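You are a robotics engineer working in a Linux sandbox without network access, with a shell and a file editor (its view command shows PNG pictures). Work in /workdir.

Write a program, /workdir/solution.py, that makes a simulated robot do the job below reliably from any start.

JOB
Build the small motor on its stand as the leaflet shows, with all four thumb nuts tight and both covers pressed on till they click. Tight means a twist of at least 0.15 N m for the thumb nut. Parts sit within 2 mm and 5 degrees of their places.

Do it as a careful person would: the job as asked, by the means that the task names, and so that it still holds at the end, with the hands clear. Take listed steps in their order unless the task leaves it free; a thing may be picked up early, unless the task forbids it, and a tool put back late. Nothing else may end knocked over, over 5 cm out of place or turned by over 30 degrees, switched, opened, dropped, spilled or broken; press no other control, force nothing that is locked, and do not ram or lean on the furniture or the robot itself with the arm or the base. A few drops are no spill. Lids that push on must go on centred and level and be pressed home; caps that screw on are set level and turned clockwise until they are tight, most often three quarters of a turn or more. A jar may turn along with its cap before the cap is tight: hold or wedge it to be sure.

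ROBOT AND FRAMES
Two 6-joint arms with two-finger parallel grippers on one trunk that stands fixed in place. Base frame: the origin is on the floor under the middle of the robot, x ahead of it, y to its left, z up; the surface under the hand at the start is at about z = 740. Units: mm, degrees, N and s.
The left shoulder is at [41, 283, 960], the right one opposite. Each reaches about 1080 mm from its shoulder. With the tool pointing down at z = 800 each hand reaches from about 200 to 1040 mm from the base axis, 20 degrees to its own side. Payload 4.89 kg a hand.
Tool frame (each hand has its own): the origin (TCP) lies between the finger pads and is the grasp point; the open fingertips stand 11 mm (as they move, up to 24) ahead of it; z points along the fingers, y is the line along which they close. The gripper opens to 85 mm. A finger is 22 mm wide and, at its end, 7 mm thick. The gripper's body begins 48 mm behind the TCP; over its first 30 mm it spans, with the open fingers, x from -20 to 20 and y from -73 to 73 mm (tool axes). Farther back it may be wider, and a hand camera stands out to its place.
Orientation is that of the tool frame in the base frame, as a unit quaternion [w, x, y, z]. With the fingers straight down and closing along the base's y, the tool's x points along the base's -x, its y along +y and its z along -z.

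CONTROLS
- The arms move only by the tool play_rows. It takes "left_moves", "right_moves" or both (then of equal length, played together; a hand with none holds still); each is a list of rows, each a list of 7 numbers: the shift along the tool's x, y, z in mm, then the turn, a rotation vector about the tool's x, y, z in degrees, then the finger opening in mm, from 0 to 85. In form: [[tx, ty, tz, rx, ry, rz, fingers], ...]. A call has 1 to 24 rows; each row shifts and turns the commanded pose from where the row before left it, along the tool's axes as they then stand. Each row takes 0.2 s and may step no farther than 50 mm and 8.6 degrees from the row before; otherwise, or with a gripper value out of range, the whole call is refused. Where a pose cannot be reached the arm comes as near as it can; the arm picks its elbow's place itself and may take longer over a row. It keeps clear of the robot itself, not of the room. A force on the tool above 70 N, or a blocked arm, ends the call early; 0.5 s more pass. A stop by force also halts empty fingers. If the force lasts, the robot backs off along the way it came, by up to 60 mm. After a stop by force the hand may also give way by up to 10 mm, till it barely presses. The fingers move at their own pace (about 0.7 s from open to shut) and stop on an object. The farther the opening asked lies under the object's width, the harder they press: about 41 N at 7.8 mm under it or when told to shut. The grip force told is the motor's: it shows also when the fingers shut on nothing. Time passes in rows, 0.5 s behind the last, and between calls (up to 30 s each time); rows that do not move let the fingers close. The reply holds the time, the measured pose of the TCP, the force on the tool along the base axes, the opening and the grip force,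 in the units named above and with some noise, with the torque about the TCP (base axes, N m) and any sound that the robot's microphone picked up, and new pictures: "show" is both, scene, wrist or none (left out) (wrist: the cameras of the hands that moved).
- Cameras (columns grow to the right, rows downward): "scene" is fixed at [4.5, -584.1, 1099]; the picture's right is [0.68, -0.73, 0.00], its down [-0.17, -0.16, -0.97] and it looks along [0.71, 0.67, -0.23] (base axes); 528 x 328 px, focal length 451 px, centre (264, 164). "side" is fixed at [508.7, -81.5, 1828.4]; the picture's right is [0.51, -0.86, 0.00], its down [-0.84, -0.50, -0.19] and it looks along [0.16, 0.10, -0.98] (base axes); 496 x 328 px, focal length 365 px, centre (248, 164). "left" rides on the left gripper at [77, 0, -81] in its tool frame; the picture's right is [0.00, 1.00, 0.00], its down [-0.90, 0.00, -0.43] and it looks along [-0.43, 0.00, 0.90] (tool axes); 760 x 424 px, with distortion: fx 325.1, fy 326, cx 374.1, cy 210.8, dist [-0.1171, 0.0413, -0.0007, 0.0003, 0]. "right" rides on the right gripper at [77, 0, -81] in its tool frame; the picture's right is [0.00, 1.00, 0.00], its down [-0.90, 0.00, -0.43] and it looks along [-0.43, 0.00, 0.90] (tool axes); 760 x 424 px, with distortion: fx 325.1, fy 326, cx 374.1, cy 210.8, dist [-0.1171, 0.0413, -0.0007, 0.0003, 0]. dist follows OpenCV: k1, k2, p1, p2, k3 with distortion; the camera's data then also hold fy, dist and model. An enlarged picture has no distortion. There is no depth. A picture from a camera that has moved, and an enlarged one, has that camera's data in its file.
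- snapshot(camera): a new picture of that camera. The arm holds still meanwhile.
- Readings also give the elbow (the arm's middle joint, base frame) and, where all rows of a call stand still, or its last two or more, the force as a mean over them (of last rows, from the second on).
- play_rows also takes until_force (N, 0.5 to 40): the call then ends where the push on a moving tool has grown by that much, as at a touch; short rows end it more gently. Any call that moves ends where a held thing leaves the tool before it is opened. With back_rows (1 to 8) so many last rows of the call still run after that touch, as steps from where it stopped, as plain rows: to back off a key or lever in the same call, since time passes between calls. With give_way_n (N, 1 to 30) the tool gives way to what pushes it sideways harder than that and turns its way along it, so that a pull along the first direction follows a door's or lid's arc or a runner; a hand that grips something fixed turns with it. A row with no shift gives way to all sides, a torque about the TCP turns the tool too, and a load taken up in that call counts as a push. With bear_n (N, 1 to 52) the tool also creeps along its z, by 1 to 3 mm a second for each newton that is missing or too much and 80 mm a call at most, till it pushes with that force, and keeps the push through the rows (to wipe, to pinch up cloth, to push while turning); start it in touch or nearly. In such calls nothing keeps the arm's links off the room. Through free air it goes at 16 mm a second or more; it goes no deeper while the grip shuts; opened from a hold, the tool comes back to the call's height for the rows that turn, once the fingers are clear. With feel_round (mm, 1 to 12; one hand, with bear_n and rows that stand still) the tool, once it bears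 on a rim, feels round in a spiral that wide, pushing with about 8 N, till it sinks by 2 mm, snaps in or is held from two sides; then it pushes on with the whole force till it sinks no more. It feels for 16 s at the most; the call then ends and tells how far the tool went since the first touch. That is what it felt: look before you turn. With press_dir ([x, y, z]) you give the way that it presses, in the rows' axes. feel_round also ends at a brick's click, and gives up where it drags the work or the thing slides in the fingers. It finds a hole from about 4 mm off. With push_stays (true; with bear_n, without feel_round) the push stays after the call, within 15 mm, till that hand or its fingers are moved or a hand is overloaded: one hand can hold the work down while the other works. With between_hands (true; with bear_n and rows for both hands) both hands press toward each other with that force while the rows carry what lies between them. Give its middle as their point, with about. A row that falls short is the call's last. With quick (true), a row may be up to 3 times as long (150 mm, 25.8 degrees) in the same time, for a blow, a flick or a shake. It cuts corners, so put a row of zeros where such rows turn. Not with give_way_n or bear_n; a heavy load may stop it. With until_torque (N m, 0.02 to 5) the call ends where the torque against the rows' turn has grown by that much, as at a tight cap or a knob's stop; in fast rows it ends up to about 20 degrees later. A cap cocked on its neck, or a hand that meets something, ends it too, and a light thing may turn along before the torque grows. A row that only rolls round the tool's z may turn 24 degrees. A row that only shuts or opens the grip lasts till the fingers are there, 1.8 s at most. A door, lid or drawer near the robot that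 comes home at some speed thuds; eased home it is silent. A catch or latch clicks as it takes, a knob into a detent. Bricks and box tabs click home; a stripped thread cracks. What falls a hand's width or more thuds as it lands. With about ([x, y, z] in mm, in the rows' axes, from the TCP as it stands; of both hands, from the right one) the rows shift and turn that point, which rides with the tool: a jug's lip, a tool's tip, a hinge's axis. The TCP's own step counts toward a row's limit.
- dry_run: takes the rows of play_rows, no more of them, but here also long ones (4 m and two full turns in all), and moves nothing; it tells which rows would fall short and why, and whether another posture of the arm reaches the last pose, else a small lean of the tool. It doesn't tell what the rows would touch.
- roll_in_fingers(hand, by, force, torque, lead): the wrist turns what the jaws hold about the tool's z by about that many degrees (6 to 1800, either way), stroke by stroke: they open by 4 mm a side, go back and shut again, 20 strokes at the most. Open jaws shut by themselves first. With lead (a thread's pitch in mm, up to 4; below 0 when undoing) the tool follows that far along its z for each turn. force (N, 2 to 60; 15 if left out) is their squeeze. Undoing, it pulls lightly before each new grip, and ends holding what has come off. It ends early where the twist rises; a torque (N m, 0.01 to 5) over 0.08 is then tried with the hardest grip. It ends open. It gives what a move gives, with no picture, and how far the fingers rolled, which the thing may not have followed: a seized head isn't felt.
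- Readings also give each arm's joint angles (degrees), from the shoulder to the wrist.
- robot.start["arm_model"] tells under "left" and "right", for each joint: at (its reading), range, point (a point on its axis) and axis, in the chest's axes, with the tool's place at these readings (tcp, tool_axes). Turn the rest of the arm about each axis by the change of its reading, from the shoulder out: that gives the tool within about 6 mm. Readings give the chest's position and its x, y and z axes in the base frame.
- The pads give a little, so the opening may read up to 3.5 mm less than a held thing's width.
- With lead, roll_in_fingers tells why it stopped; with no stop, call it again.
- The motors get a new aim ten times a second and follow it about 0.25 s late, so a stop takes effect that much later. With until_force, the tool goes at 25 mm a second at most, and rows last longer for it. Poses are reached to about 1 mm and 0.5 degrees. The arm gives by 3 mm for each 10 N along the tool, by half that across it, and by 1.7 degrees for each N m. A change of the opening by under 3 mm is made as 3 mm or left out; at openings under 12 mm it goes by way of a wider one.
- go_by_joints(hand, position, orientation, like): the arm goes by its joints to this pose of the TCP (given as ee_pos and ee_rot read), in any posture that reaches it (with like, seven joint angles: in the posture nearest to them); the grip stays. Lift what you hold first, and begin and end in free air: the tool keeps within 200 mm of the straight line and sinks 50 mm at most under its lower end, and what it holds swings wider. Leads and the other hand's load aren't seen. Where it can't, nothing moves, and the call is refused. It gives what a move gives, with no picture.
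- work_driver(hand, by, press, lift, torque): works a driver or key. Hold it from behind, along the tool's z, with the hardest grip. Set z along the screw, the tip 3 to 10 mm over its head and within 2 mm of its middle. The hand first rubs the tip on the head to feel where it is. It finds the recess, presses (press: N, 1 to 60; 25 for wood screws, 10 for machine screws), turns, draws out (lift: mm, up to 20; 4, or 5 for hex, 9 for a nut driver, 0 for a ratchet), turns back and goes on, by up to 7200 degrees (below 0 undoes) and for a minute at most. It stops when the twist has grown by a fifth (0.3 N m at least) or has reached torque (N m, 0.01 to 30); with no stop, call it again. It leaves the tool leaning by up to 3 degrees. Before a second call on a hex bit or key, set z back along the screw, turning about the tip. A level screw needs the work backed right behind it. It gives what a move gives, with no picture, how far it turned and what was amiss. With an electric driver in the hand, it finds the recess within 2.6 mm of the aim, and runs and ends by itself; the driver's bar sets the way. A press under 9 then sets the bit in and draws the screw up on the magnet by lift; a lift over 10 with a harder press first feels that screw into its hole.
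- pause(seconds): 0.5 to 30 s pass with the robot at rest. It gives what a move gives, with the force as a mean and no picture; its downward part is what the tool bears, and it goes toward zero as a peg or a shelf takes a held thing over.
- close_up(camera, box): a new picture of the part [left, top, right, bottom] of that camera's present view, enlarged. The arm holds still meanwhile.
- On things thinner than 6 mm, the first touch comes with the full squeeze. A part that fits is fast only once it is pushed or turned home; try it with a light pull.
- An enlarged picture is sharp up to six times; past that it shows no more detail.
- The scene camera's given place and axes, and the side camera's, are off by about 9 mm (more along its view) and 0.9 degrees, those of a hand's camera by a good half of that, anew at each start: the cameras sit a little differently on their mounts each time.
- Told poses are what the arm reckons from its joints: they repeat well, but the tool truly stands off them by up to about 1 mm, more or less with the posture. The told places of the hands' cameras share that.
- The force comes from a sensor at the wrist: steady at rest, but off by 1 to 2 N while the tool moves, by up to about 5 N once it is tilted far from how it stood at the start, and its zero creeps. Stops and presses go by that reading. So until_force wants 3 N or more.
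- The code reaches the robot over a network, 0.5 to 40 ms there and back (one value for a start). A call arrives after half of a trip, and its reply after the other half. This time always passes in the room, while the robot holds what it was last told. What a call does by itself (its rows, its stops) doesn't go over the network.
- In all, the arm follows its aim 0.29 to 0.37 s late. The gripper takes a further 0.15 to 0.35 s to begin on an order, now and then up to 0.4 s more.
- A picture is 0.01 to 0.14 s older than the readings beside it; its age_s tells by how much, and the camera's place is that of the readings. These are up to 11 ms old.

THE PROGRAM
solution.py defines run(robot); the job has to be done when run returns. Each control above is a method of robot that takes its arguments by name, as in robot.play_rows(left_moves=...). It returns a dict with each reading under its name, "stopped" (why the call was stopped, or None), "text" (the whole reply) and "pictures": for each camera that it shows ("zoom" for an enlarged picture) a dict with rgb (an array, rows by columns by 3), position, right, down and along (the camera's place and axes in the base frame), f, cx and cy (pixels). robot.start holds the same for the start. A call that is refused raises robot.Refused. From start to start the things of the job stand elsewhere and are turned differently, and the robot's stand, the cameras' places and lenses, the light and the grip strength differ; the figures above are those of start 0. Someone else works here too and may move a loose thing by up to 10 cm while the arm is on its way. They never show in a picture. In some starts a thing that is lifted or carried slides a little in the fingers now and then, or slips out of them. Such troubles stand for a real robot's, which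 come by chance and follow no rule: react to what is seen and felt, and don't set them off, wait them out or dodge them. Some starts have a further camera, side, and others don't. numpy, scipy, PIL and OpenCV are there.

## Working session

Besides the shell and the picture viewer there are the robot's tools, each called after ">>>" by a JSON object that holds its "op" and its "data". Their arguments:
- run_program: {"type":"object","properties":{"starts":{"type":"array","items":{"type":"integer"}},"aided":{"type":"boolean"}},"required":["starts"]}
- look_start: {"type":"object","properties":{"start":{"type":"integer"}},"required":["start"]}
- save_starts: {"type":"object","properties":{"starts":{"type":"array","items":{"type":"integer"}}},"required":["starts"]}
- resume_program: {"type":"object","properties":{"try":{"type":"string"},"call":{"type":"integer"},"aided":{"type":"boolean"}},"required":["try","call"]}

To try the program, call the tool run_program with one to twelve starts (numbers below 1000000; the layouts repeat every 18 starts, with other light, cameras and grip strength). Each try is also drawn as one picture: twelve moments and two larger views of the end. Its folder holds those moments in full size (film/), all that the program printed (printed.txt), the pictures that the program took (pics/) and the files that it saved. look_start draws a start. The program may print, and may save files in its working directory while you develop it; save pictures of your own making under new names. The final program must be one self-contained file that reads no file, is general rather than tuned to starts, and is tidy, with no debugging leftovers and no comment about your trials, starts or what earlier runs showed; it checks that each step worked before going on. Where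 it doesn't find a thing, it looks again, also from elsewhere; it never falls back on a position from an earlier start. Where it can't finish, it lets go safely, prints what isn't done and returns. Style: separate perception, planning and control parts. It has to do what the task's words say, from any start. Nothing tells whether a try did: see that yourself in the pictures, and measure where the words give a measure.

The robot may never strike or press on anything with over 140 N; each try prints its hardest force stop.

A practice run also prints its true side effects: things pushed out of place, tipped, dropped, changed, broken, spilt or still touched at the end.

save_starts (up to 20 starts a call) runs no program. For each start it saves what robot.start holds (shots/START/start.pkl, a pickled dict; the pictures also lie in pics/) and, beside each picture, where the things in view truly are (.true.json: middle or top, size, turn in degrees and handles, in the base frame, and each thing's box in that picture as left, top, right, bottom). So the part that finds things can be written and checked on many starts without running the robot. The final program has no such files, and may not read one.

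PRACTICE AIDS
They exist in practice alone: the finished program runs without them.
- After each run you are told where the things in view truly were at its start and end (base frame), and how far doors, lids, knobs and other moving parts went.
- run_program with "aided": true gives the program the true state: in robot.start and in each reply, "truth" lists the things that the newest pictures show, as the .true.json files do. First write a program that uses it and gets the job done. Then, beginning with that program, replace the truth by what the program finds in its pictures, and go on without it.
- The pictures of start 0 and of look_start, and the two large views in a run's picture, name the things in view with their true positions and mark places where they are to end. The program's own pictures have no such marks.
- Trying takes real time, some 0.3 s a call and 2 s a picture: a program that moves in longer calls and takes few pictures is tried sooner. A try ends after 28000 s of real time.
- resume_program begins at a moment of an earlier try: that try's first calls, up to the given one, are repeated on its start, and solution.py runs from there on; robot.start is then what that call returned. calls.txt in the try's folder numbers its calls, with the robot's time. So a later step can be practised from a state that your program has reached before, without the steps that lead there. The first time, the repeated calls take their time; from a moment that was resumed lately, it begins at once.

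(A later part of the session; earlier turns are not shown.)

```bash
cd /workdir && cat dev/src/40_planning.py
```

```text
# =================================================================================================
# Planning: where the parts go, what the arms reach, and how to hold a part
# =================================================================================================

@dataclass(eq=False)
class Seat:
    """A part's place in the stand's frame."""
    kind: Kind
    at: tuple
    entry: float  # how far above its place the part first meets the motor
    rest: float = 0.0  # how far above its place the fingers leave it
    firm: bool = True  # whether it is lowered till it bears; a push on the terminal box tips the loose shield
    pushes: tuple = (4.0, 8.0, 14.0)  # the forces tried in turn where it catches
    slack: float = 2.2  # how far short of its rest it may stay
    depth: float = np.inf  # how far below its top there is room for the fingertips
    yaw: float = 0.0

    def pose(self, stand, yaw=0.0):
        return stand @ upright(self.at, self.yaw + yaw)

    def middle(self, stand):
        """Where the middle of a part that lies in the seat is to be expected."""
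        return self.pose(stand).apply(self.kind.middle + UP * self.rest / 2)

    def allows(self, height):
        return -2.5 < height < max(self.rest + 2.8, 3.5)

    def holds(self, pose, stand):
        """Whether a part at this pose lies in the seat."""
        off = self.pose(stand).inverse() @ pose
        return (np.hypot(*off.p[:2]) < 2.5 and self.allows(off.p[2]) and off.tilt < 4.5
                and not (self.kind.period and abs(wrap(off.yaw, self.kind.period)) > 5))


CROSSWISE = [RODS[k] for k in (0, 2, 1, 3)]
SEATS = [Seat(BLOCK, (BOX_X, -14.3, -3.5), 12.3, 1.5, False, (3.0, 5.0), depth=11.0, yaw=-90.0),
         Seat(CAPACITOR, (BOX_X, 11.5, -3.5), 12.3, 1.5, False, (3.0, 5.0), depth=12.0, yaw=-90.0),
         Seat(LID, (BOX_X, 0, 0.5), 10.0, 4.5, False, (3.0,), slack=5.0, yaw=-90.0),
         Seat(BEARING, (0, 0, 0), 7.5, 3.8, False, slack=1.5, depth=5.0),
         Seat(STATOR, (0, 0, 0), 3.0, slack=1.3),
         Seat(ROTOR, (0, 0, -30), 42.0),
         Seat(BEARING, (0, 0, 64.3), 38.0),
         Seat(SHIELD, (0, 0, 60.6), 32.5, pushes=(4.0, 6.0)),
         *[Seat(SLEEVE, (*at, 71.6), 24.5) for at in CROSSWISE],
         *[Seat(NUT, (*at, 83.6), 12.5, 4.4) for at in CROSSWISE],
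         Seat(WHEEL, (0, 0, 84.5), 18.0),
         Seat(COVER, (0, 0, 71.6), 12.5, 2.5)]

SIDES = {"left": 1.0, "right": -1.0}
UPPER_ARM, FOREARM, WRIST_OFFSET, WRIST_LINK, WRIST_TO_TCP = 425.0, 392.0, 134.0, 100.0, 242.0


def arm_posture(side, tool):
    """For a tool pose: the reach to spare, the wrist's roll, and points along the forearm and wrist."""
    sign = SIDES[side]
    shoulder = vec(60, 420 * sign, 960)
    wrist = tool.p - WRIST_TO_TCP * tool.R[:, 2]
    d = wrist - shoulder
    bearing = np.arctan2(d[1], d[0]) + sign * np.arcsin(min(WRIST_OFFSET / np.hypot(d[0], d[1]), 1))
    left = vec(-np.sin(bearing), np.cos(bearing), 0)
    link = unit(np.cross(tool.R[:, 2], left))
    bend = wrist - WRIST_LINK * link
    end = bend + sign * WRIST_OFFSET * left
    span = np.linalg.norm(end - shoulder)
    along = (end - shoulder) / span
    foot = (span ** 2 + UPPER_ARM ** 2 - FOREARM ** 2) / (2 * span)
    elbow = shoulder + foot * along + np.sqrt(max(UPPER_ARM ** 2 - foot ** 2, 0)) * np.cross(along, left)
    roll = np.degrees(np.arctan2(-link @ tool.R[:, 1], -link @ tool.R[:, 0]))
    knots = [elbow, end, bend, wrist, tool.p - 150 * tool.R[:, 2]]
    links = np.vstack([np.linspace(a, b, n) for a, b, n in zip(knots, knots[1:], (12, 5, 4, 4))])
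    return UPPER_ARM + FOREARM - span, roll, links


def reaches(side, tool, spare=6.0):
    margin, roll, _ = arm_posture(side, tool)
    return margin >= spare and abs(roll) <= 166


@functools.lru_cache(None)
def hand_points(opening):
    """Points over the outside of the hand, in the tool frame."""
    points = []
    for k, solid in enumerate(hand_solids(opening)):
        spacing = 5.5 if k < 6 else 10.0
        for z in np.linspace(solid.low, solid.high, int((solid.high - solid.low) / (1.8 * spacing)) + 2):
            if isinstance(solid, Tube):
                points.append(ring(solid.radius, z)[::4, :3])
            else:
                points += [frame(solid.half_x, solid.half_y, z, solid.at, spacing=spacing)[:, :3], solid.hull()]
    return np.unique(np.vstack(points).round(1), axis=0)


def lowest_of_hand(tool, opening):
    return tool.apply(hand_points(round(opening)))[:, 2].min()


def clearance(side, tool, opening, obstacles, enough=25.0):
    """The least distance from the hand and the arm to the obstacles."""
    points, links = hand_points(round(opening)), arm_posture(side, tool)[2]
    hand = tool.apply(points)
    least = min(enough, hand[points[:, 2] < -12, 2].min() - TABLE_Z - 3, links[:, 2].min() - TABLE_Z - 58)
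    for shape, pose in obstacles:
        least = min(least, shape.distance(pose.local(links)).min() - 55)
        if shape.distance(pose.local(tool.p - 45 * tool.R[:, 2])) < 125 + least:
            least = min(least, shape.distance(pose.local(hand)).min())
    return least


def way(side, a, b, count):
    """Tool poses from a to b, turning the way round that the wrist's range allows."""
    yaws = [hand_yaw(pose.R) for pose in (a, b)]
    leans = [turn(z=-yaw) @ pose.R for yaw, pose in zip(yaws, (a, b))]
    swing = wrap(yaws[1] - yaws[0])
    roll = arm_posture(side, b)[1] - arm_posture(side, a)[1]
    swing += 360 * round((roll - swing) / 360)
    tip = turn_vector(leans[1] @ leans[0].T)
    count = count(np.hypot(abs(swing) + np.linalg.norm(tip) / 2, np.linalg.norm(tip))) if callable(count) else count
    return [Pose(a.p + s * (b.p - a.p), turn(z=yaws[0] + s * swing) @ turn(*(s * tip)) @ leans[0])
            for s in np.arange(1, count + 1) / count]


def passable(side, a, b, opening, obstacles):
    """Whether the hand can go straight from one pose to another."""
    return all(reaches(side, pose, 1.0) and clearance(side, pose, opening, obstacles, 6.0) > 5
               for pose in way(side, a, b, 8)[:-1])


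def row_between(a, b):
    """The row that takes the tool from pose a to pose b."""
    return np.concatenate([a.local(b.p), turn_vector(a.R.T @ b.R)]).round(4)


CARRY_Z = 900.0  # a carried part's foot passes above all that stands on the bench
HOVER_Z = 928.0  # and so do an empty hand's tips, with its TCP at this height


@dataclass
class Grip:
    """A way to hold a part: the part's pose in the tool frame, and its width between the pads."""
    side: str
    lean: float
    held: Pose
    width: float
    depth: float
    kind: Kind = None
    play: float = 14.0  # how much wider than the part the fingers open on their way to it

    @property
    def opening(self):
        return min(self.width + self.play, 85.0)

    @property
    def pivot(self):
        """How far ahead of the TCP the middle of the pads' hold lies."""
        return fingertip(self.width) - self.depth / 2

    def tool(self, part_pose):
        return part_pose @ self.held.inverse()

    def over(self, part_pose):
        """The tool's pose with the fingertips just clear of the part's top."""
        tool = self.tool(part_pose)
        return tool.raised(self.kind.highest(part_pose) - lowest_of_hand(tool, self.width) + 6)

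    def aloft(self, part_pose):
        """The tool's pose with the part lifted for carrying."""
        lowest = self.kind.lowest(part_pose) if self.kind else part_pose.p[2]
        return self.tool(part_pose.raised(max(CARRY_Z - lowest, 12.0)))


def make_grip(side, top, depth, width, yaw=0.0, lean=0.0, aside=0.0):
    """A grip from above on a thing as high as top, the hand turned by yaw against it and shifted aside."""
    R, offset = hand_down(yaw, lean), min(6.0, lean / 3) + aside
    height = top - depth + (11 - offset) * np.sin(np.radians(lean))
    return Grip(side, lean, Pose(UP * height - R @ vec(offset, 0, fingertip(width)), R).inverse(), width, depth)


def grips_on(kind, side, lean, depth):
    for yaw in (0, 90, 180, 270) if kind.period else (0,):
        width = kind.widths[0 if yaw % 180 or not kind.period else 1]
        for aside in (0.0, -4.0, 4.0) if kind in (BLOCK, CAPACITOR) else (0.0,):
            grip = make_grip(side, kind.height, min(depth, kind.depth), width, yaw, lean, aside)
            yield replace(grip, kind=kind), abs(aside) / 2 + (width - min(kind.widths)) / 4 * (kind is LID)


LEANS = (0.0, 4.0, 8.0, 14.0, 22.0, 30.0, 36.0, 44.0)
ANY_YAW = np.arange(-165, 166, 15)


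def stance_cost(grip, part_pose, obstacles, opening, least=2.0):
    """How awkward it is to hold a part at this pose, coming from above; None if it can't be done."""
    low, high = grip.tool(part_pose), grip.aloft(part_pose)
    if not (reaches(grip.side, low) and reaches(grip.side, high, 3.0)):
        return None
    room = clearance(grip.side, low, opening, obstacles)
    if room >= least:
        room = min(room, clearance(grip.side, high, opening, obstacles) + 10)
    if room < least:
        return None
    return 60 / (room + 1) + abs(hand_yaw(low.R)) / 45 + 30 / (arm_posture(grip.side, low)[0] + 5)


def best_stance(grip, part_pose, yaws, obstacles, opening):
    """Of the part's pose turned by each of the yaws, the least awkward: (cost, pose), or None."""
    best, poses = None, [part_pose.nudged(vec(0, 0, 0, 0, 0, yaw)) for yaw in yaws]
    for pose in sorted(poses, key=lambda p: abs(hand_yaw(grip.tool(p).R))):
        if best is None or abs(hand_yaw(grip.tool(pose).R)) / 45 + 2.3 < best[0]:
            cost = stance_cost(grip, pose, obstacles, opening)
            if cost is not None and (best is None or cost < best[0]):
                best = (cost, pose)
    return best


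@dataclass
class Plan:
    """One hand takes a part from source to goal; a round part counts as turned so as to suit the grip."""
    part: Part
    grip: Grip
    source: Pose
    goal: Pose
    cost: float
    fits: bool = False  # whether the goal is the part's seat


def plan_carry(part, goal, goal_yaws, obstacles, depth=np.inf, leans=LEANS):
    """The best way for one hand to take a part to the goal, turned by one of goal_yaws; None if there is none."""
    best, source_yaws = None, (0.0,) if part.kind.period else ANY_YAW - part.pose.yaw
    for lean, side in itertools.product(leans, SIDES):
        if best is not None and lean / 2 + 4.6 > best.cost:
            break
        for grip, penalty in grips_on(part.kind, side, lean, depth):
            end = best_stance(grip, goal, goal_yaws, obstacles, min(grip.width + 8, 85))
            start = end and best_stance(grip, part.pose, source_yaws, obstacles, grip.opening)
            if start:
                cost = start[0] + end[0] + lean / 2 + penalty
                if (best is None or cost < best.cost) and passable(side, grip.aloft(start[1]), grip.aloft(end[1]),
                                                                   grip.width, obstacles):
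                    best = Plan(part, grip, start[1], end[1], cost)
    return best


def plan_fitting(part, seat, stand, obstacles, leans=LEANS):
    yaws = np.arange(0, 360, seat.kind.period) if seat.kind.period else ANY_YAW
    plan = plan_carry(part, seat.pose(stand).raised(seat.rest), yaws, obstacles, seat.depth, leans)
    return plan and replace(plan, fits=True)


def free_spots(radius, near, stand, obstacles, count=6):
    """Places on the bench with room for a part of this radius and for the fingers round it, the handiest first."""
    points = np.array([stand.apply((x, y, 8 - STAND_HEIGHT)) for x in range(-170, 81, 10)
                       for y in range(-380, 381, 10)])
    room = np.min([shape.distance(pose.local(points + UP * z)) for shape, pose in obstacles for z in (0, 45)], 0)
    room -= radius
    merit = np.minimum(room, 70) - np.linalg.norm((points - near)[:, :2], axis=1) / 6
    spots = []
    for k in np.argsort(-merit):
        if room[k] > 25 and len(spots) < count and all(np.linalg.norm(points[k] - spot) > 55 for spot in spots):
            spots.append(points[k])
    return [vec(*spot[:2], TABLE_Z) for spot in spots]


def plan_relay(part, seat, stand, obstacles):
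    """A way to bring a part to a place on the bench from which an upright hand can fit it; or None."""
    best = None
    for spot in free_spots(part.kind.radius, vec(680, 0, TABLE_Z), stand, obstacles):
        first = plan_carry(part, upright(spot), ANY_YAW[1::2], obstacles)
        second = first and plan_fitting(Part(part.kind, first.goal), seat, stand, obstacles, LEANS[:4])
        if second:
            first.cost += second.cost
            if best is not None:
                return min(best, first, key=lambda plan: plan.cost)
            best = first
    return best


def plan_press(top, sides, obstacles):
    """The grip of shut fingers on a top face, and the face's pose turned to suit it; None if out of reach."""
    for lean, side in itertools.product(LEANS[:4], sides):
        grip = make_grip(side, 0.0, 0.0, 0.0, 0.0, lean)
        stance = best_stance(grip, top, ANY_YAW, obstacles, 0.0)
        if stance:
            return grip, stance[1]
    return None


LID_POINT, RIM_POINT = vec(BOX_X, 0, 28.5), vec(18, 0, 7.5)


def lid_press_pose(stand, yaw, lean):
    """The wide-open hand with one fingertip on the lid and the other on the far rim of the bearing's seat."""
    span = RIM_POINT - LID_POINT
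    R = turn(y=np.degrees(np.arctan2(-span[2], span[0]))) @ hand_down(yaw, lean)
    lift = 11 * abs(np.sin(np.radians(lean)))
    return stand @ Pose(LID_POINT + 45.5 * unit(span) + UP * lift - R[:, 2] * fingertip(85.0), R)


def plan_lid_press(stand, sides):
    """(side, yaw, lean) for that press, or None."""
    for lean, side, way_round in itertools.product((0.0, 4.0, 8.0), sides, (-1, 1)):
        yaw, tip = 90 * way_round * SIDES[side], -lean * way_round
        tool = lid_press_pose(stand, yaw, tip)
        if reaches(side, tool, 8.0) and reaches(side, tool.raised(HOVER_Z - tool.p[2]), -25.0):
            return side, yaw, tip
    return None


@dataclass
class Stroke:
    """One clockwise swing of the hand about a nut's axis."""
    grip: Grip
    first: float
    last: float

    def pace(self, step):
        """The degrees a row; only a mere roll may go fast."""
        return min(step, 8.4 if self.grip.lean else 24.0)

    def swings(self, angle, step):
        """An angle in swings that each fit into one call."""
        longest = min(self.first - self.last - 4, 23.5 * self.pace(step))
        return [min(longest, angle - done) for done in np.arange(0, angle - 1, longest)]

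    def rows(self, angle, step):
        """Rows that swing the hand clockwise by an angle."""
        count = int(np.ceil(abs(angle) / self.pace(step)))
        return [row_between(*(self.grip.tool(upright((0, 0, 0), yaw)) for yaw in (0.0, -angle / count)))] * count


def plan_stroke(axis, sides, obstacles):
    """The longest swing about a seated nut; far from the robot the hand has to lean and swings less far."""
    best, best_merit = None, 0.0
    for lean, side in itertools.product((0.0, 5.0, 9.0, 14.0, 20.0), sides):
        grip = make_grip(side, NUT.height, 7.5, NUT.widths[0], 0.0, lean)
        yaws = np.arange(162, -163, -9) - arm_posture(side, grip.tool(upright(axis)))[1]
        tools = [grip.tool(upright(axis, yaw)) for yaw in yaws]
        free = [reaches(side, tool, 4.0) and clearance(side, tool, grip.width + 9, obstacles) > 1.5 for tool in tools]
        for (run,) in ndimage.find_objects(ndimage.label(free)[0]):
            stroke = Stroke(grip, yaws[run.start], yaws[run.stop - 1])
            if stroke.first - stroke.last - 3 * lean > best_merit:
                best, best_merit = stroke, stroke.first - stroke.last - 3 * lean
        if best_merit > 200:
            break
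    return best
```

```bash
cd /workdir && cat dev/src/45_rescue.py dev/src/50_control.py
```

```text
# =================================================================================================
# Planning: parts that have fallen or are hard to get at, and the choice of the next move
# =================================================================================================

BEARINGS = [(0, 25, -25, 45), (120, 95, 70, 45), (-120, -95, -70, -45)]  # one view of a fallen part from each group


def plan_view(side, point, radius, bearings, obstacles):
    """A pose of the open hand from which its camera sees a thing slantwise, along one of these bearings."""
    hand = Shape([], hand_solids(85.0)[:9])
    for bearing, distance, aside in itertools.product(bearings, (200.0, 150.0, 90.0), (0, 75, -75, 45, -45)):
        eye = point - turn(z=bearing) @ (distance, 0, 0)
        R = hand_down(bearing + aside)
        tool = Pose((*(eye - R @ CAMERA_MOUNT.p)[:2], max(HOVER_Z, point[2] + 130)), R)
        if abs(bearing + aside) < 125 and reaches(side, tool, 10) and clearance(side, tool, 85, obstacles) > 12:
            ray = tool.apply(CAMERA_MOUNT.p) - point
            sight = point + UP * 4 + unit(ray) * np.arange(radius, np.linalg.norm(ray) - 30, 4.0)[:, None]
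            if all(shape.distance(pose.local(sight)).min() > 3 for shape, pose in obstacles + [(hand, tool)]):
                return tool
    return None


def pinches(kind, pose, cramped):
    """(the hand's yaw, the width, a point between the pads) for each way to take a part as it lies."""
    axis = pose.R[:, 2]
    if pose.tilt < 40:
        widths, height = (kind.widths[0], kind.widths[-1], np.inf), kind.height - kind.depth / 2.5
    else:
        widths, height = np.where([1, 1, kind is not WHEEL], kind.size, np.inf), WAISTS.get(kind, kind.height / 2)
    if kind.period:
        lines = zip(pose.R.T, widths)
    elif abs(axis[2]) > 0.93:
        lines = [(turn(z=yaw)[:, 1], widths[0]) for yaw in range(0, 180, 20)]
    else:
        lines = [(unit(np.cross(axis, UP)), widths[0]), (axis, widths[2])]
    for (across, width), flip in itertools.product(lines, (1, -1)):
        if abs(across[2]) < 0.4 and width < 83:
            yaw, by_ends = np.degrees(np.arctan2(-flip * across[0], flip * across[1])), abs(across @ axis) > 0.7
            point = pose.apply(kind.middle if by_ends else UP * height)
            yield yaw, float(width), point
            if cramped and (by_ends or kind in BOXES):
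                yield yaw, float(width), vec(*point[:2], kind.highest(pose) - 4)


# Where a pad may bear: how far toward its lower side, and how far behind its tip.
PAD_SPOTS = [(0, 10), (0, 6), (4, 6), (4, 3.5), (6, 3), (6, 1.5), (0, 2.5), (7, 5), (-7, 5), (-7, 2)]
RESCUE_LEANS = (-56, -48, -40, -30, -20, -10, 0, 10, 20, 30, 42)


def leaning_grips(side, kind, pose, pinch, lean):
    """The grips on a part with the hand leant so far that keep the pads off the ground, the deepest first."""
    (yaw, width, point), R = pinch, hand_down(pinch[0], lean)
    for aside, depth in PAD_SPOTS if reaches(side, Pose(point, R), -10) else ():
        tool = Pose(point - R @ vec(-aside if lean < 0 else aside, 0, fingertip(width) - depth), R)
        if (lowest_of_hand(tool, width) > kind.lowest(pose) + 1.6
                and kind.shape.distance(pose.local(tool.apply(hand_points(round(width + 4))))).min() > 1):
            yield Grip(side, lean, tool.inverse() @ pose, width, 2 * depth, kind), abs(aside) / 4 - depth / 3


def laid(grip, R, spot):
    """The pose in which a held part, turned by R, is let go over a spot: as low as it and the fingers can go."""
    pose = grip.kind.around(spot, R)
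    return pose.raised(spot[2] - min(grip.kind.lowest(pose), lowest_of_hand(grip.tool(pose), grip.width) - 1.5))


def swings(kind, pose, yaw):
    """(cost, angle): how far the hand may swing a part toward upright; one that is nearly so falls on its foot."""
    forward, across = (turn(z=yaw).T @ pose.R[:, 2])[:2]
    angle = np.degrees(np.arctan2(forward, pose.R[2, 2]))
    if abs(across) > 0.4 or pose.tilt < 1:
        return []
    if abs(angle) > 145:
        return [(0.0, angle - 90 * np.sign(angle)), (0.0, angle - 270 * np.sign(angle))]
    left = 0.0 if kind in (ROTOR, STATOR, SHIELD) else 0.45 * np.degrees(np.arctan2(min(kind.size[:2]), kind.height))
    return [(0.0, angle)] + ([(left / 8, angle - np.sign(angle) * left)] if 0 < left < abs(angle) else [])


def rescue_grips(part, obstacles, swung=True, cramped=False, whim=lambda: 0.0):
    """(cost, grip, the part's pose, its axes at the end) for the grips that can take a part, and swing it up."""
    kind, options = part.kind, []
    poses = look_alikes(kind, part.pose) if kind in EITHER_WAY_UP and part.pose.tilt > 60 else [part.pose]
    for pose, side, lean in itertools.product(poses, SIDES, RESCUE_LEANS[2:] if cramped else RESCUE_LEANS):
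        for pinch in pinches(kind, pose, cramped):
            angles = [(cost, angle) for cost, angle in (swings(kind, pose, pinch[0]) if swung else [(0.0, 0.0)])
                      if -57 < lean + angle < 44]
            grips = itertools.islice(leaning_grips(side, kind, pose, pinch, lean), None if cramped else 1)
            for (grip, poor), (cost, angle) in itertools.product(grips if angles else (), angles):
                R = hand_down(0, lean + angle) @ grip.held.R
                drop = kind.lowest(laid(grip, R, np.zeros(3)))
                cost += poor + drop + (lean ** 2 + (lean + angle) ** 2) / 900 + whim()
                options += [(cost, grip, pose, R), (cost + 3, replace(grip, play=7.0), pose, R)]
    for cost, grip, pose, R in sorted(options, key=lambda option: option[0]):
        stance = stance_cost(grip, pose, obstacles, grip.opening, least=1.0)
        if stance is not None:
            yield cost + stance / 3, grip, pose, R


def plan_laying(grip, R, start, stand, obstacles, suits=lambda goal: True):
    """Where and how turned to lay down a held part that comes from the start; None if there is no room."""
    kind = grip.kind
    radius = kind.radius if R[2, 2] > 0.8 else np.hypot(kind.radius, kind.height / 2)
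    for spot in free_spots(radius, (start.p + (stand.p[0] - 150, start.p[1], 0)) / 2, stand, obstacles, 12):
        goals = [laid(grip, turn(z=yaw) @ R, spot) for yaw in ANY_YAW[1::2]]
        costs = [stance_cost(grip, goal, obstacles, min(grip.width + 8, 85), least=4.0) for goal in goals]
        for _, k in sorted((cost, k) for k, cost in enumerate(costs) if cost is not None):
            if passable(grip.side, grip.aloft(start), grip.aloft(goals[k]), grip.width, obstacles) and suits(goals[k]):
                return goals[k]
    return None


def plan_rescue(part, stand, obstacles, whim=lambda: 0.0):
    """A move that stands a part upright at a free place, or else lays it so that the next move can."""
    def suits(goal):
        return goal.tilt < 40 or any(rescue_grips(Part(part.kind, goal), obstacles))

    for swung, cramped in ((True, False), (False, False), (False, True)):
        options = itertools.islice(rescue_grips(part, obstacles, swung, cramped, whim), 12)
        for cost, grip, source, R in sorted(options, key=lambda option: option[0])[:4]:
            goal = plan_laying(grip, R, source, stand, obstacles, suits)
            if goal:
                return Plan(part, grip, source, goal, cost)
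    return None


def plan_move(seat, bench, whim):
    """The next move toward filling a seat, or None; whim varies the choice of grips.

    Fallen parts are stood up first. A part that is hard to reach is brought nearer, and room is made round one
    that no hand can take.
    """
    def rescue(parts):
        return first_of(plan_rescue(part, bench.stand, bench.obstacles(part), whim) for part in parts)

    def fitting(parts):
        plans = [plan_fitting(part, seat, bench.stand, bench.obstacles(part)) for part in parts]
        best = min(filter(None, plans), key=lambda plan: plan.cost, default=None)
        limit = np.inf if best is None or best.grip.lean > 22 else best.cost
        relays = (plan_relay(part, seat, bench.stand, bench.obstacles(part)) for part in parts if limit > 45)
        return first_of(relay for relay in relays if relay and relay.cost < limit) or best

    wanted = bench.likeliest(seat.kind)
    standing = [part for part in wanted if part.stands]
    gaps = {other: min(np.linalg.norm(other.middle - part.middle) for part in wanted) - other.kind.radius
            for other in bench.loose if other not in wanted}
    neighbours = sorted((other for other, gap in gaps.items() if gap < 80), key=gaps.get)
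    return (rescue([part for part in bench.loose if not part.stands]) or fitting(standing)
            or rescue(standing + neighbours))

# =================================================================================================
# Control: one arm with its gripper and camera
# =================================================================================================

STILL = np.zeros(6)


class Trouble(Exception):
    """A step went wrong in a way that may be put right."""


class Stuck(Exception):
    """The job can't go on."""


@dataclass
class Load:
    """A part in the fingers."""
    kind: Kind
    grip: Grip
    source: Pose  # where it was taken from
    gripped: Pose  # its pose in the tool frame when it was gripped, or when it last slid
    support: float  # how well its edges matched the picture then


class Arm:
    def __init__(self, robot, side):
        self.robot, self.side = robot, side
        self.lens = robot.start["pictures"][side]
        self.mount = Pose()  # the camera's true pose against its told one
        self.bias = np.zeros(3)  # the TCP as the camera's data tell it, against the arm's reading
        self.stand = None  # the stand as this arm sees it
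        self.load = None
        self.snaps = 0  # how many snaps were heard
        self.chance = np.random.default_rng(0)
        self.take(robot.start)
        self.opening = min(self.width, 85.0)
        self.view(self.lens)

    def take(self, reply):
        w, x, y, z = reply[f"{self.side}_ee_rot"]
        self.reading = Pose(reply[f"{self.side}_ee_pos"], Rotation.from_quat([x, y, z, w]).as_matrix())
        self.force = vec(*reply[f"{self.side}_ft_force"])
        self.torque = vec(*reply[f"{self.side}_wrist_torque"])
        self.width = reply[f"{self.side}_width"]
        self.snaps += any(sound in reply["text"].partition("heard:")[2] for sound in ("snap", "click"))
        return reply

    @property
    def tool(self):
        return self.reading.shifted(self.bias)

    @property
    def level(self):
        """The bench top's height as this arm sees it."""
        return self.stand.p[2] - STAND_HEIGHT

    def above(self, tool):
        return self.tool.p[2] - tool.p[2]

    # ---- moving

    def play(self, rows, **options):
        """Plays rows of shift, turn and perhaps opening; returns why they were stopped, or None."""
        for first in range(0, len(rows), 24):
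            moves = [[float(v) for v in (*row, self.opening)[:7]] for row in rows[first:first + 24]]
            stopped = self.take(self.robot.play_rows(**{f"{self.side}_moves": moves}, **options))["stopped"]
            if self.load and (self.width < self.load.grip.width - 6 or "left the tool" in (stopped or "")):
                self.load = None
                raise Trouble("it slipped out of the fingers")
            if stopped:
                return stopped
        return None

    def wait(self, rows=2, **options):
        return self.play([STILL] * rows, **options)

    def move(self, *targets, step=45.0, rest=1, **options):
        """Moves the tool through free air straight from target to target, by at most step mm a row."""
        here, rows = self.tool, []
        for target in targets:
            distance = np.linalg.norm(target.p - here.p)
            for pose in way(self.side, here, target, lambda swing: int(max(distance / step, swing / 8.4)) + 1):
                rows.append(row_between(here, pose))
                here = pose
        stopped = self.play(rows + [STILL] * rest, **options)
        if stopped and np.linalg.norm(self.tool.p - here.p) > 2.5:
            raise Trouble("something was in the way")

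    def shift(self, shift, step=45.0, **options):
        """Shifts the commanded pose along the base axes, whatever the tool bears against."""
        count = int(np.linalg.norm(shift) / step) + 1
        return self.play([np.concatenate([self.tool.R.T @ shift / count, np.zeros(3)])] * count, **options)

    def descend(self, target, clear):
        """Goes down to a target, and feels its way over the last so many mm."""
        if self.above(target) > clear + 10:
            self.move(target.raised(clear), step=30, rest=0)
        self.move(target, step=5, until_force=8)

    def rise(self):
        if self.tool.p[2] < HOVER_Z - 3:
            self.shift(UP * (HOVER_Z - self.tool.p[2]), 30)

    def settle(self, target, within=0.35, tries=6):
        """The joints move in small steps, so the tool is nudged until it happens to stand close enough."""
        for k in range(tries):
            miss = target.p - self.tool.p
            twist = turn_vector(self.tool.R.T @ target.R)
            if np.linalg.norm(miss) > 6 or np.linalg.norm(twist) > 4:
                raise Trouble("the arm doesn't get there")
            if np.hypot(*miss[:2]) < within and abs(miss[2]) < 1.0 and np.linalg.norm(twist) < 0.4:
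                return
            gain, dither = (1.0, 0.0) if k == 0 else (0.6, 0.06)
            twist = gain * twist + dither * self.chance.normal(size=3)
            self.play([np.concatenate([gain * self.tool.R.T @ miss, twist])])

    def set_opening(self, opening, rest=0):
        self.opening, self.load = float(np.clip(opening, 0, 85)), None
        self.wait(1 + rest)

    # ---- working by feel

    def lower(self, distance, step, force):
        """Goes straight down; returns whether it met something with that force."""
        return self.shift(-UP * distance, step, until_force=force) is not None

    def slide_home(self, tool, seat, feel_round):
        """Lowers the load from over its seat's entry, pushing a little harder where it catches; is it home?"""
        forces = list(seat.pushes)
        floor = seat.rest - (5 if seat.firm else 0)
        for height, step in ((max(seat.entry - 3, floor), 1.5), (seat.rest + 3, 4.0), (floor, 1.5)):
            while self.above(tool) > height + 0.8 and self.lower(self.above(tool) - height, step, forces[0]):
                note("   touch", forces[0], self.tool.p - tool.p, self.force)
                if self.above(tool) < seat.rest + seat.slack:
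                    return self.above(tool) > seat.rest - 3
                if len(forces) > 1:
                    forces.pop(0)
                elif feel_round:
                    feel_round = False
                    self.wait(3, bear_n=8, feel_round=3, press_dir=[float(v) for v in -self.tool.R[2]])
                    note("   felt round", self.tool.p - tool.p, self.force)
                else:
                    return False
            note("   stage", height, self.tool.p - tool.p, self.force)
        return seat.rest - 3 < self.above(tool) < seat.rest + seat.slack

    def press(self, limit, through=None):
        """Presses straight down, harder step by step, till something snaps or the push has reached the limit.

        Where two fingertips bear apart, the hand rolls so that their push goes through the given point.
        """
        free_force, free_torque, snaps, steps = self.force, self.torque, self.snaps, [STILL]
        R = self.tool.R
        self.lower(18, 1.5, 4)
        for _ in range(16):
            force, torque = self.force - free_force, self.torque - free_torque
            note("   press", force, torque, self.tool.p, self.snaps - snaps)
            if self.snaps > snaps or force[2] > limit - 2:
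                break
            push = UP * min(max(force[2], 0) + 11, limit)
            roll = 0.0 if through is None else 1.6 * (torque - np.cross(through - self.tool.p, push) / 1000) @ R[:, 0]
            steps.append(vec(*R.T @ ((force - push) * (0.12, 0.12, 0.36)), np.clip(roll, -2, 2), 0, 0))
            self.play(steps[-1:])
        lowest = self.tool
        self.play([-np.sum(steps, 0) / 3] * 3)
        return lowest

    def screw(self, stroke, angle, step, twist):
        """Turns a nut clockwise with a light grip, swing by swing; returns whether it withstood so many N m."""
        shut, wide = stroke.grip.width - 3.5, self.opening
        for swing in stroke.swings(angle, step):
            free = self.torque[2]
            self.set_opening(shut)
            if abs(self.width - stroke.grip.width) > 3:
                self.set_opening(wide)
                raise Trouble("the fingers missed it")
            stopped = self.play(stroke.rows(swing, step), until_torque=twist)
            note("   swing", swing, "yaw", hand_yaw(self.tool.R), stopped and stopped[:14], self.force, self.torque, self.width)
            if stopped:
                firm = any(self.twist_on(stroke) - free > 0.8 * twist for _ in range(6))
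                self.set_opening(wide)
                return firm
            self.opening = wide
            self.play([STILL] + stroke.rows(-swing, 24.0))
        return False

    def twist_on(self, stroke):
        """Turns a little farther and tells the twist that then stays."""
        self.play(stroke.rows(3.0, 3.0))
        note("   on", self.force, self.torque)
        return self.torque[2]

    # ---- looking

    def view(self, picture):
        view = View(picture, self.mount)
        view.tool = view.told @ CAMERA_MOUNT.inverse()
        view.screens = [(Shape([], hand_solids(self.width)[:8]), view.tool)]
        self.bias = view.tool.p - self.reading.p
        return view

    def snapshot(self):
        return self.view(self.robot.snapshot(camera=self.side)["pictures"][self.side])

    def close_up(self, box):
        return self.view(self.robot.close_up(camera=self.side, box=[int(v) for v in box])["pictures"]["zoom"])

    def overview(self):
        return self.close_up((140, 0, 620, 268))

    def present_view(self):
        """The camera as it now stands, without a new picture."""
        view = View(self.lens)
        view.pose = self.tool @ CAMERA_MOUNT @ self.mount
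        return view

    def faces(self, point):
        view = self.present_view()
        return view.shows(view.project(point), 15)

    def look_at(self, points, margin=6.0):
        """An enlarged picture that shows these points and so many mm around them."""
        view = self.present_view()
        pixels, size = view.project(points), vec(*view.rgb.shape[1::-1])
        low, high = pixels.min(0), pixels.max(0)
        share = np.clip(((high - low + 2 * margin * view.scale(np.mean(points, 0))) / size).max(), 1 / 5.5, 0.95)
        corner = np.clip((low + high - share * size) / 2, 0, size - share * size)
        return self.close_up([*corner, *(corner + share * size)])
```

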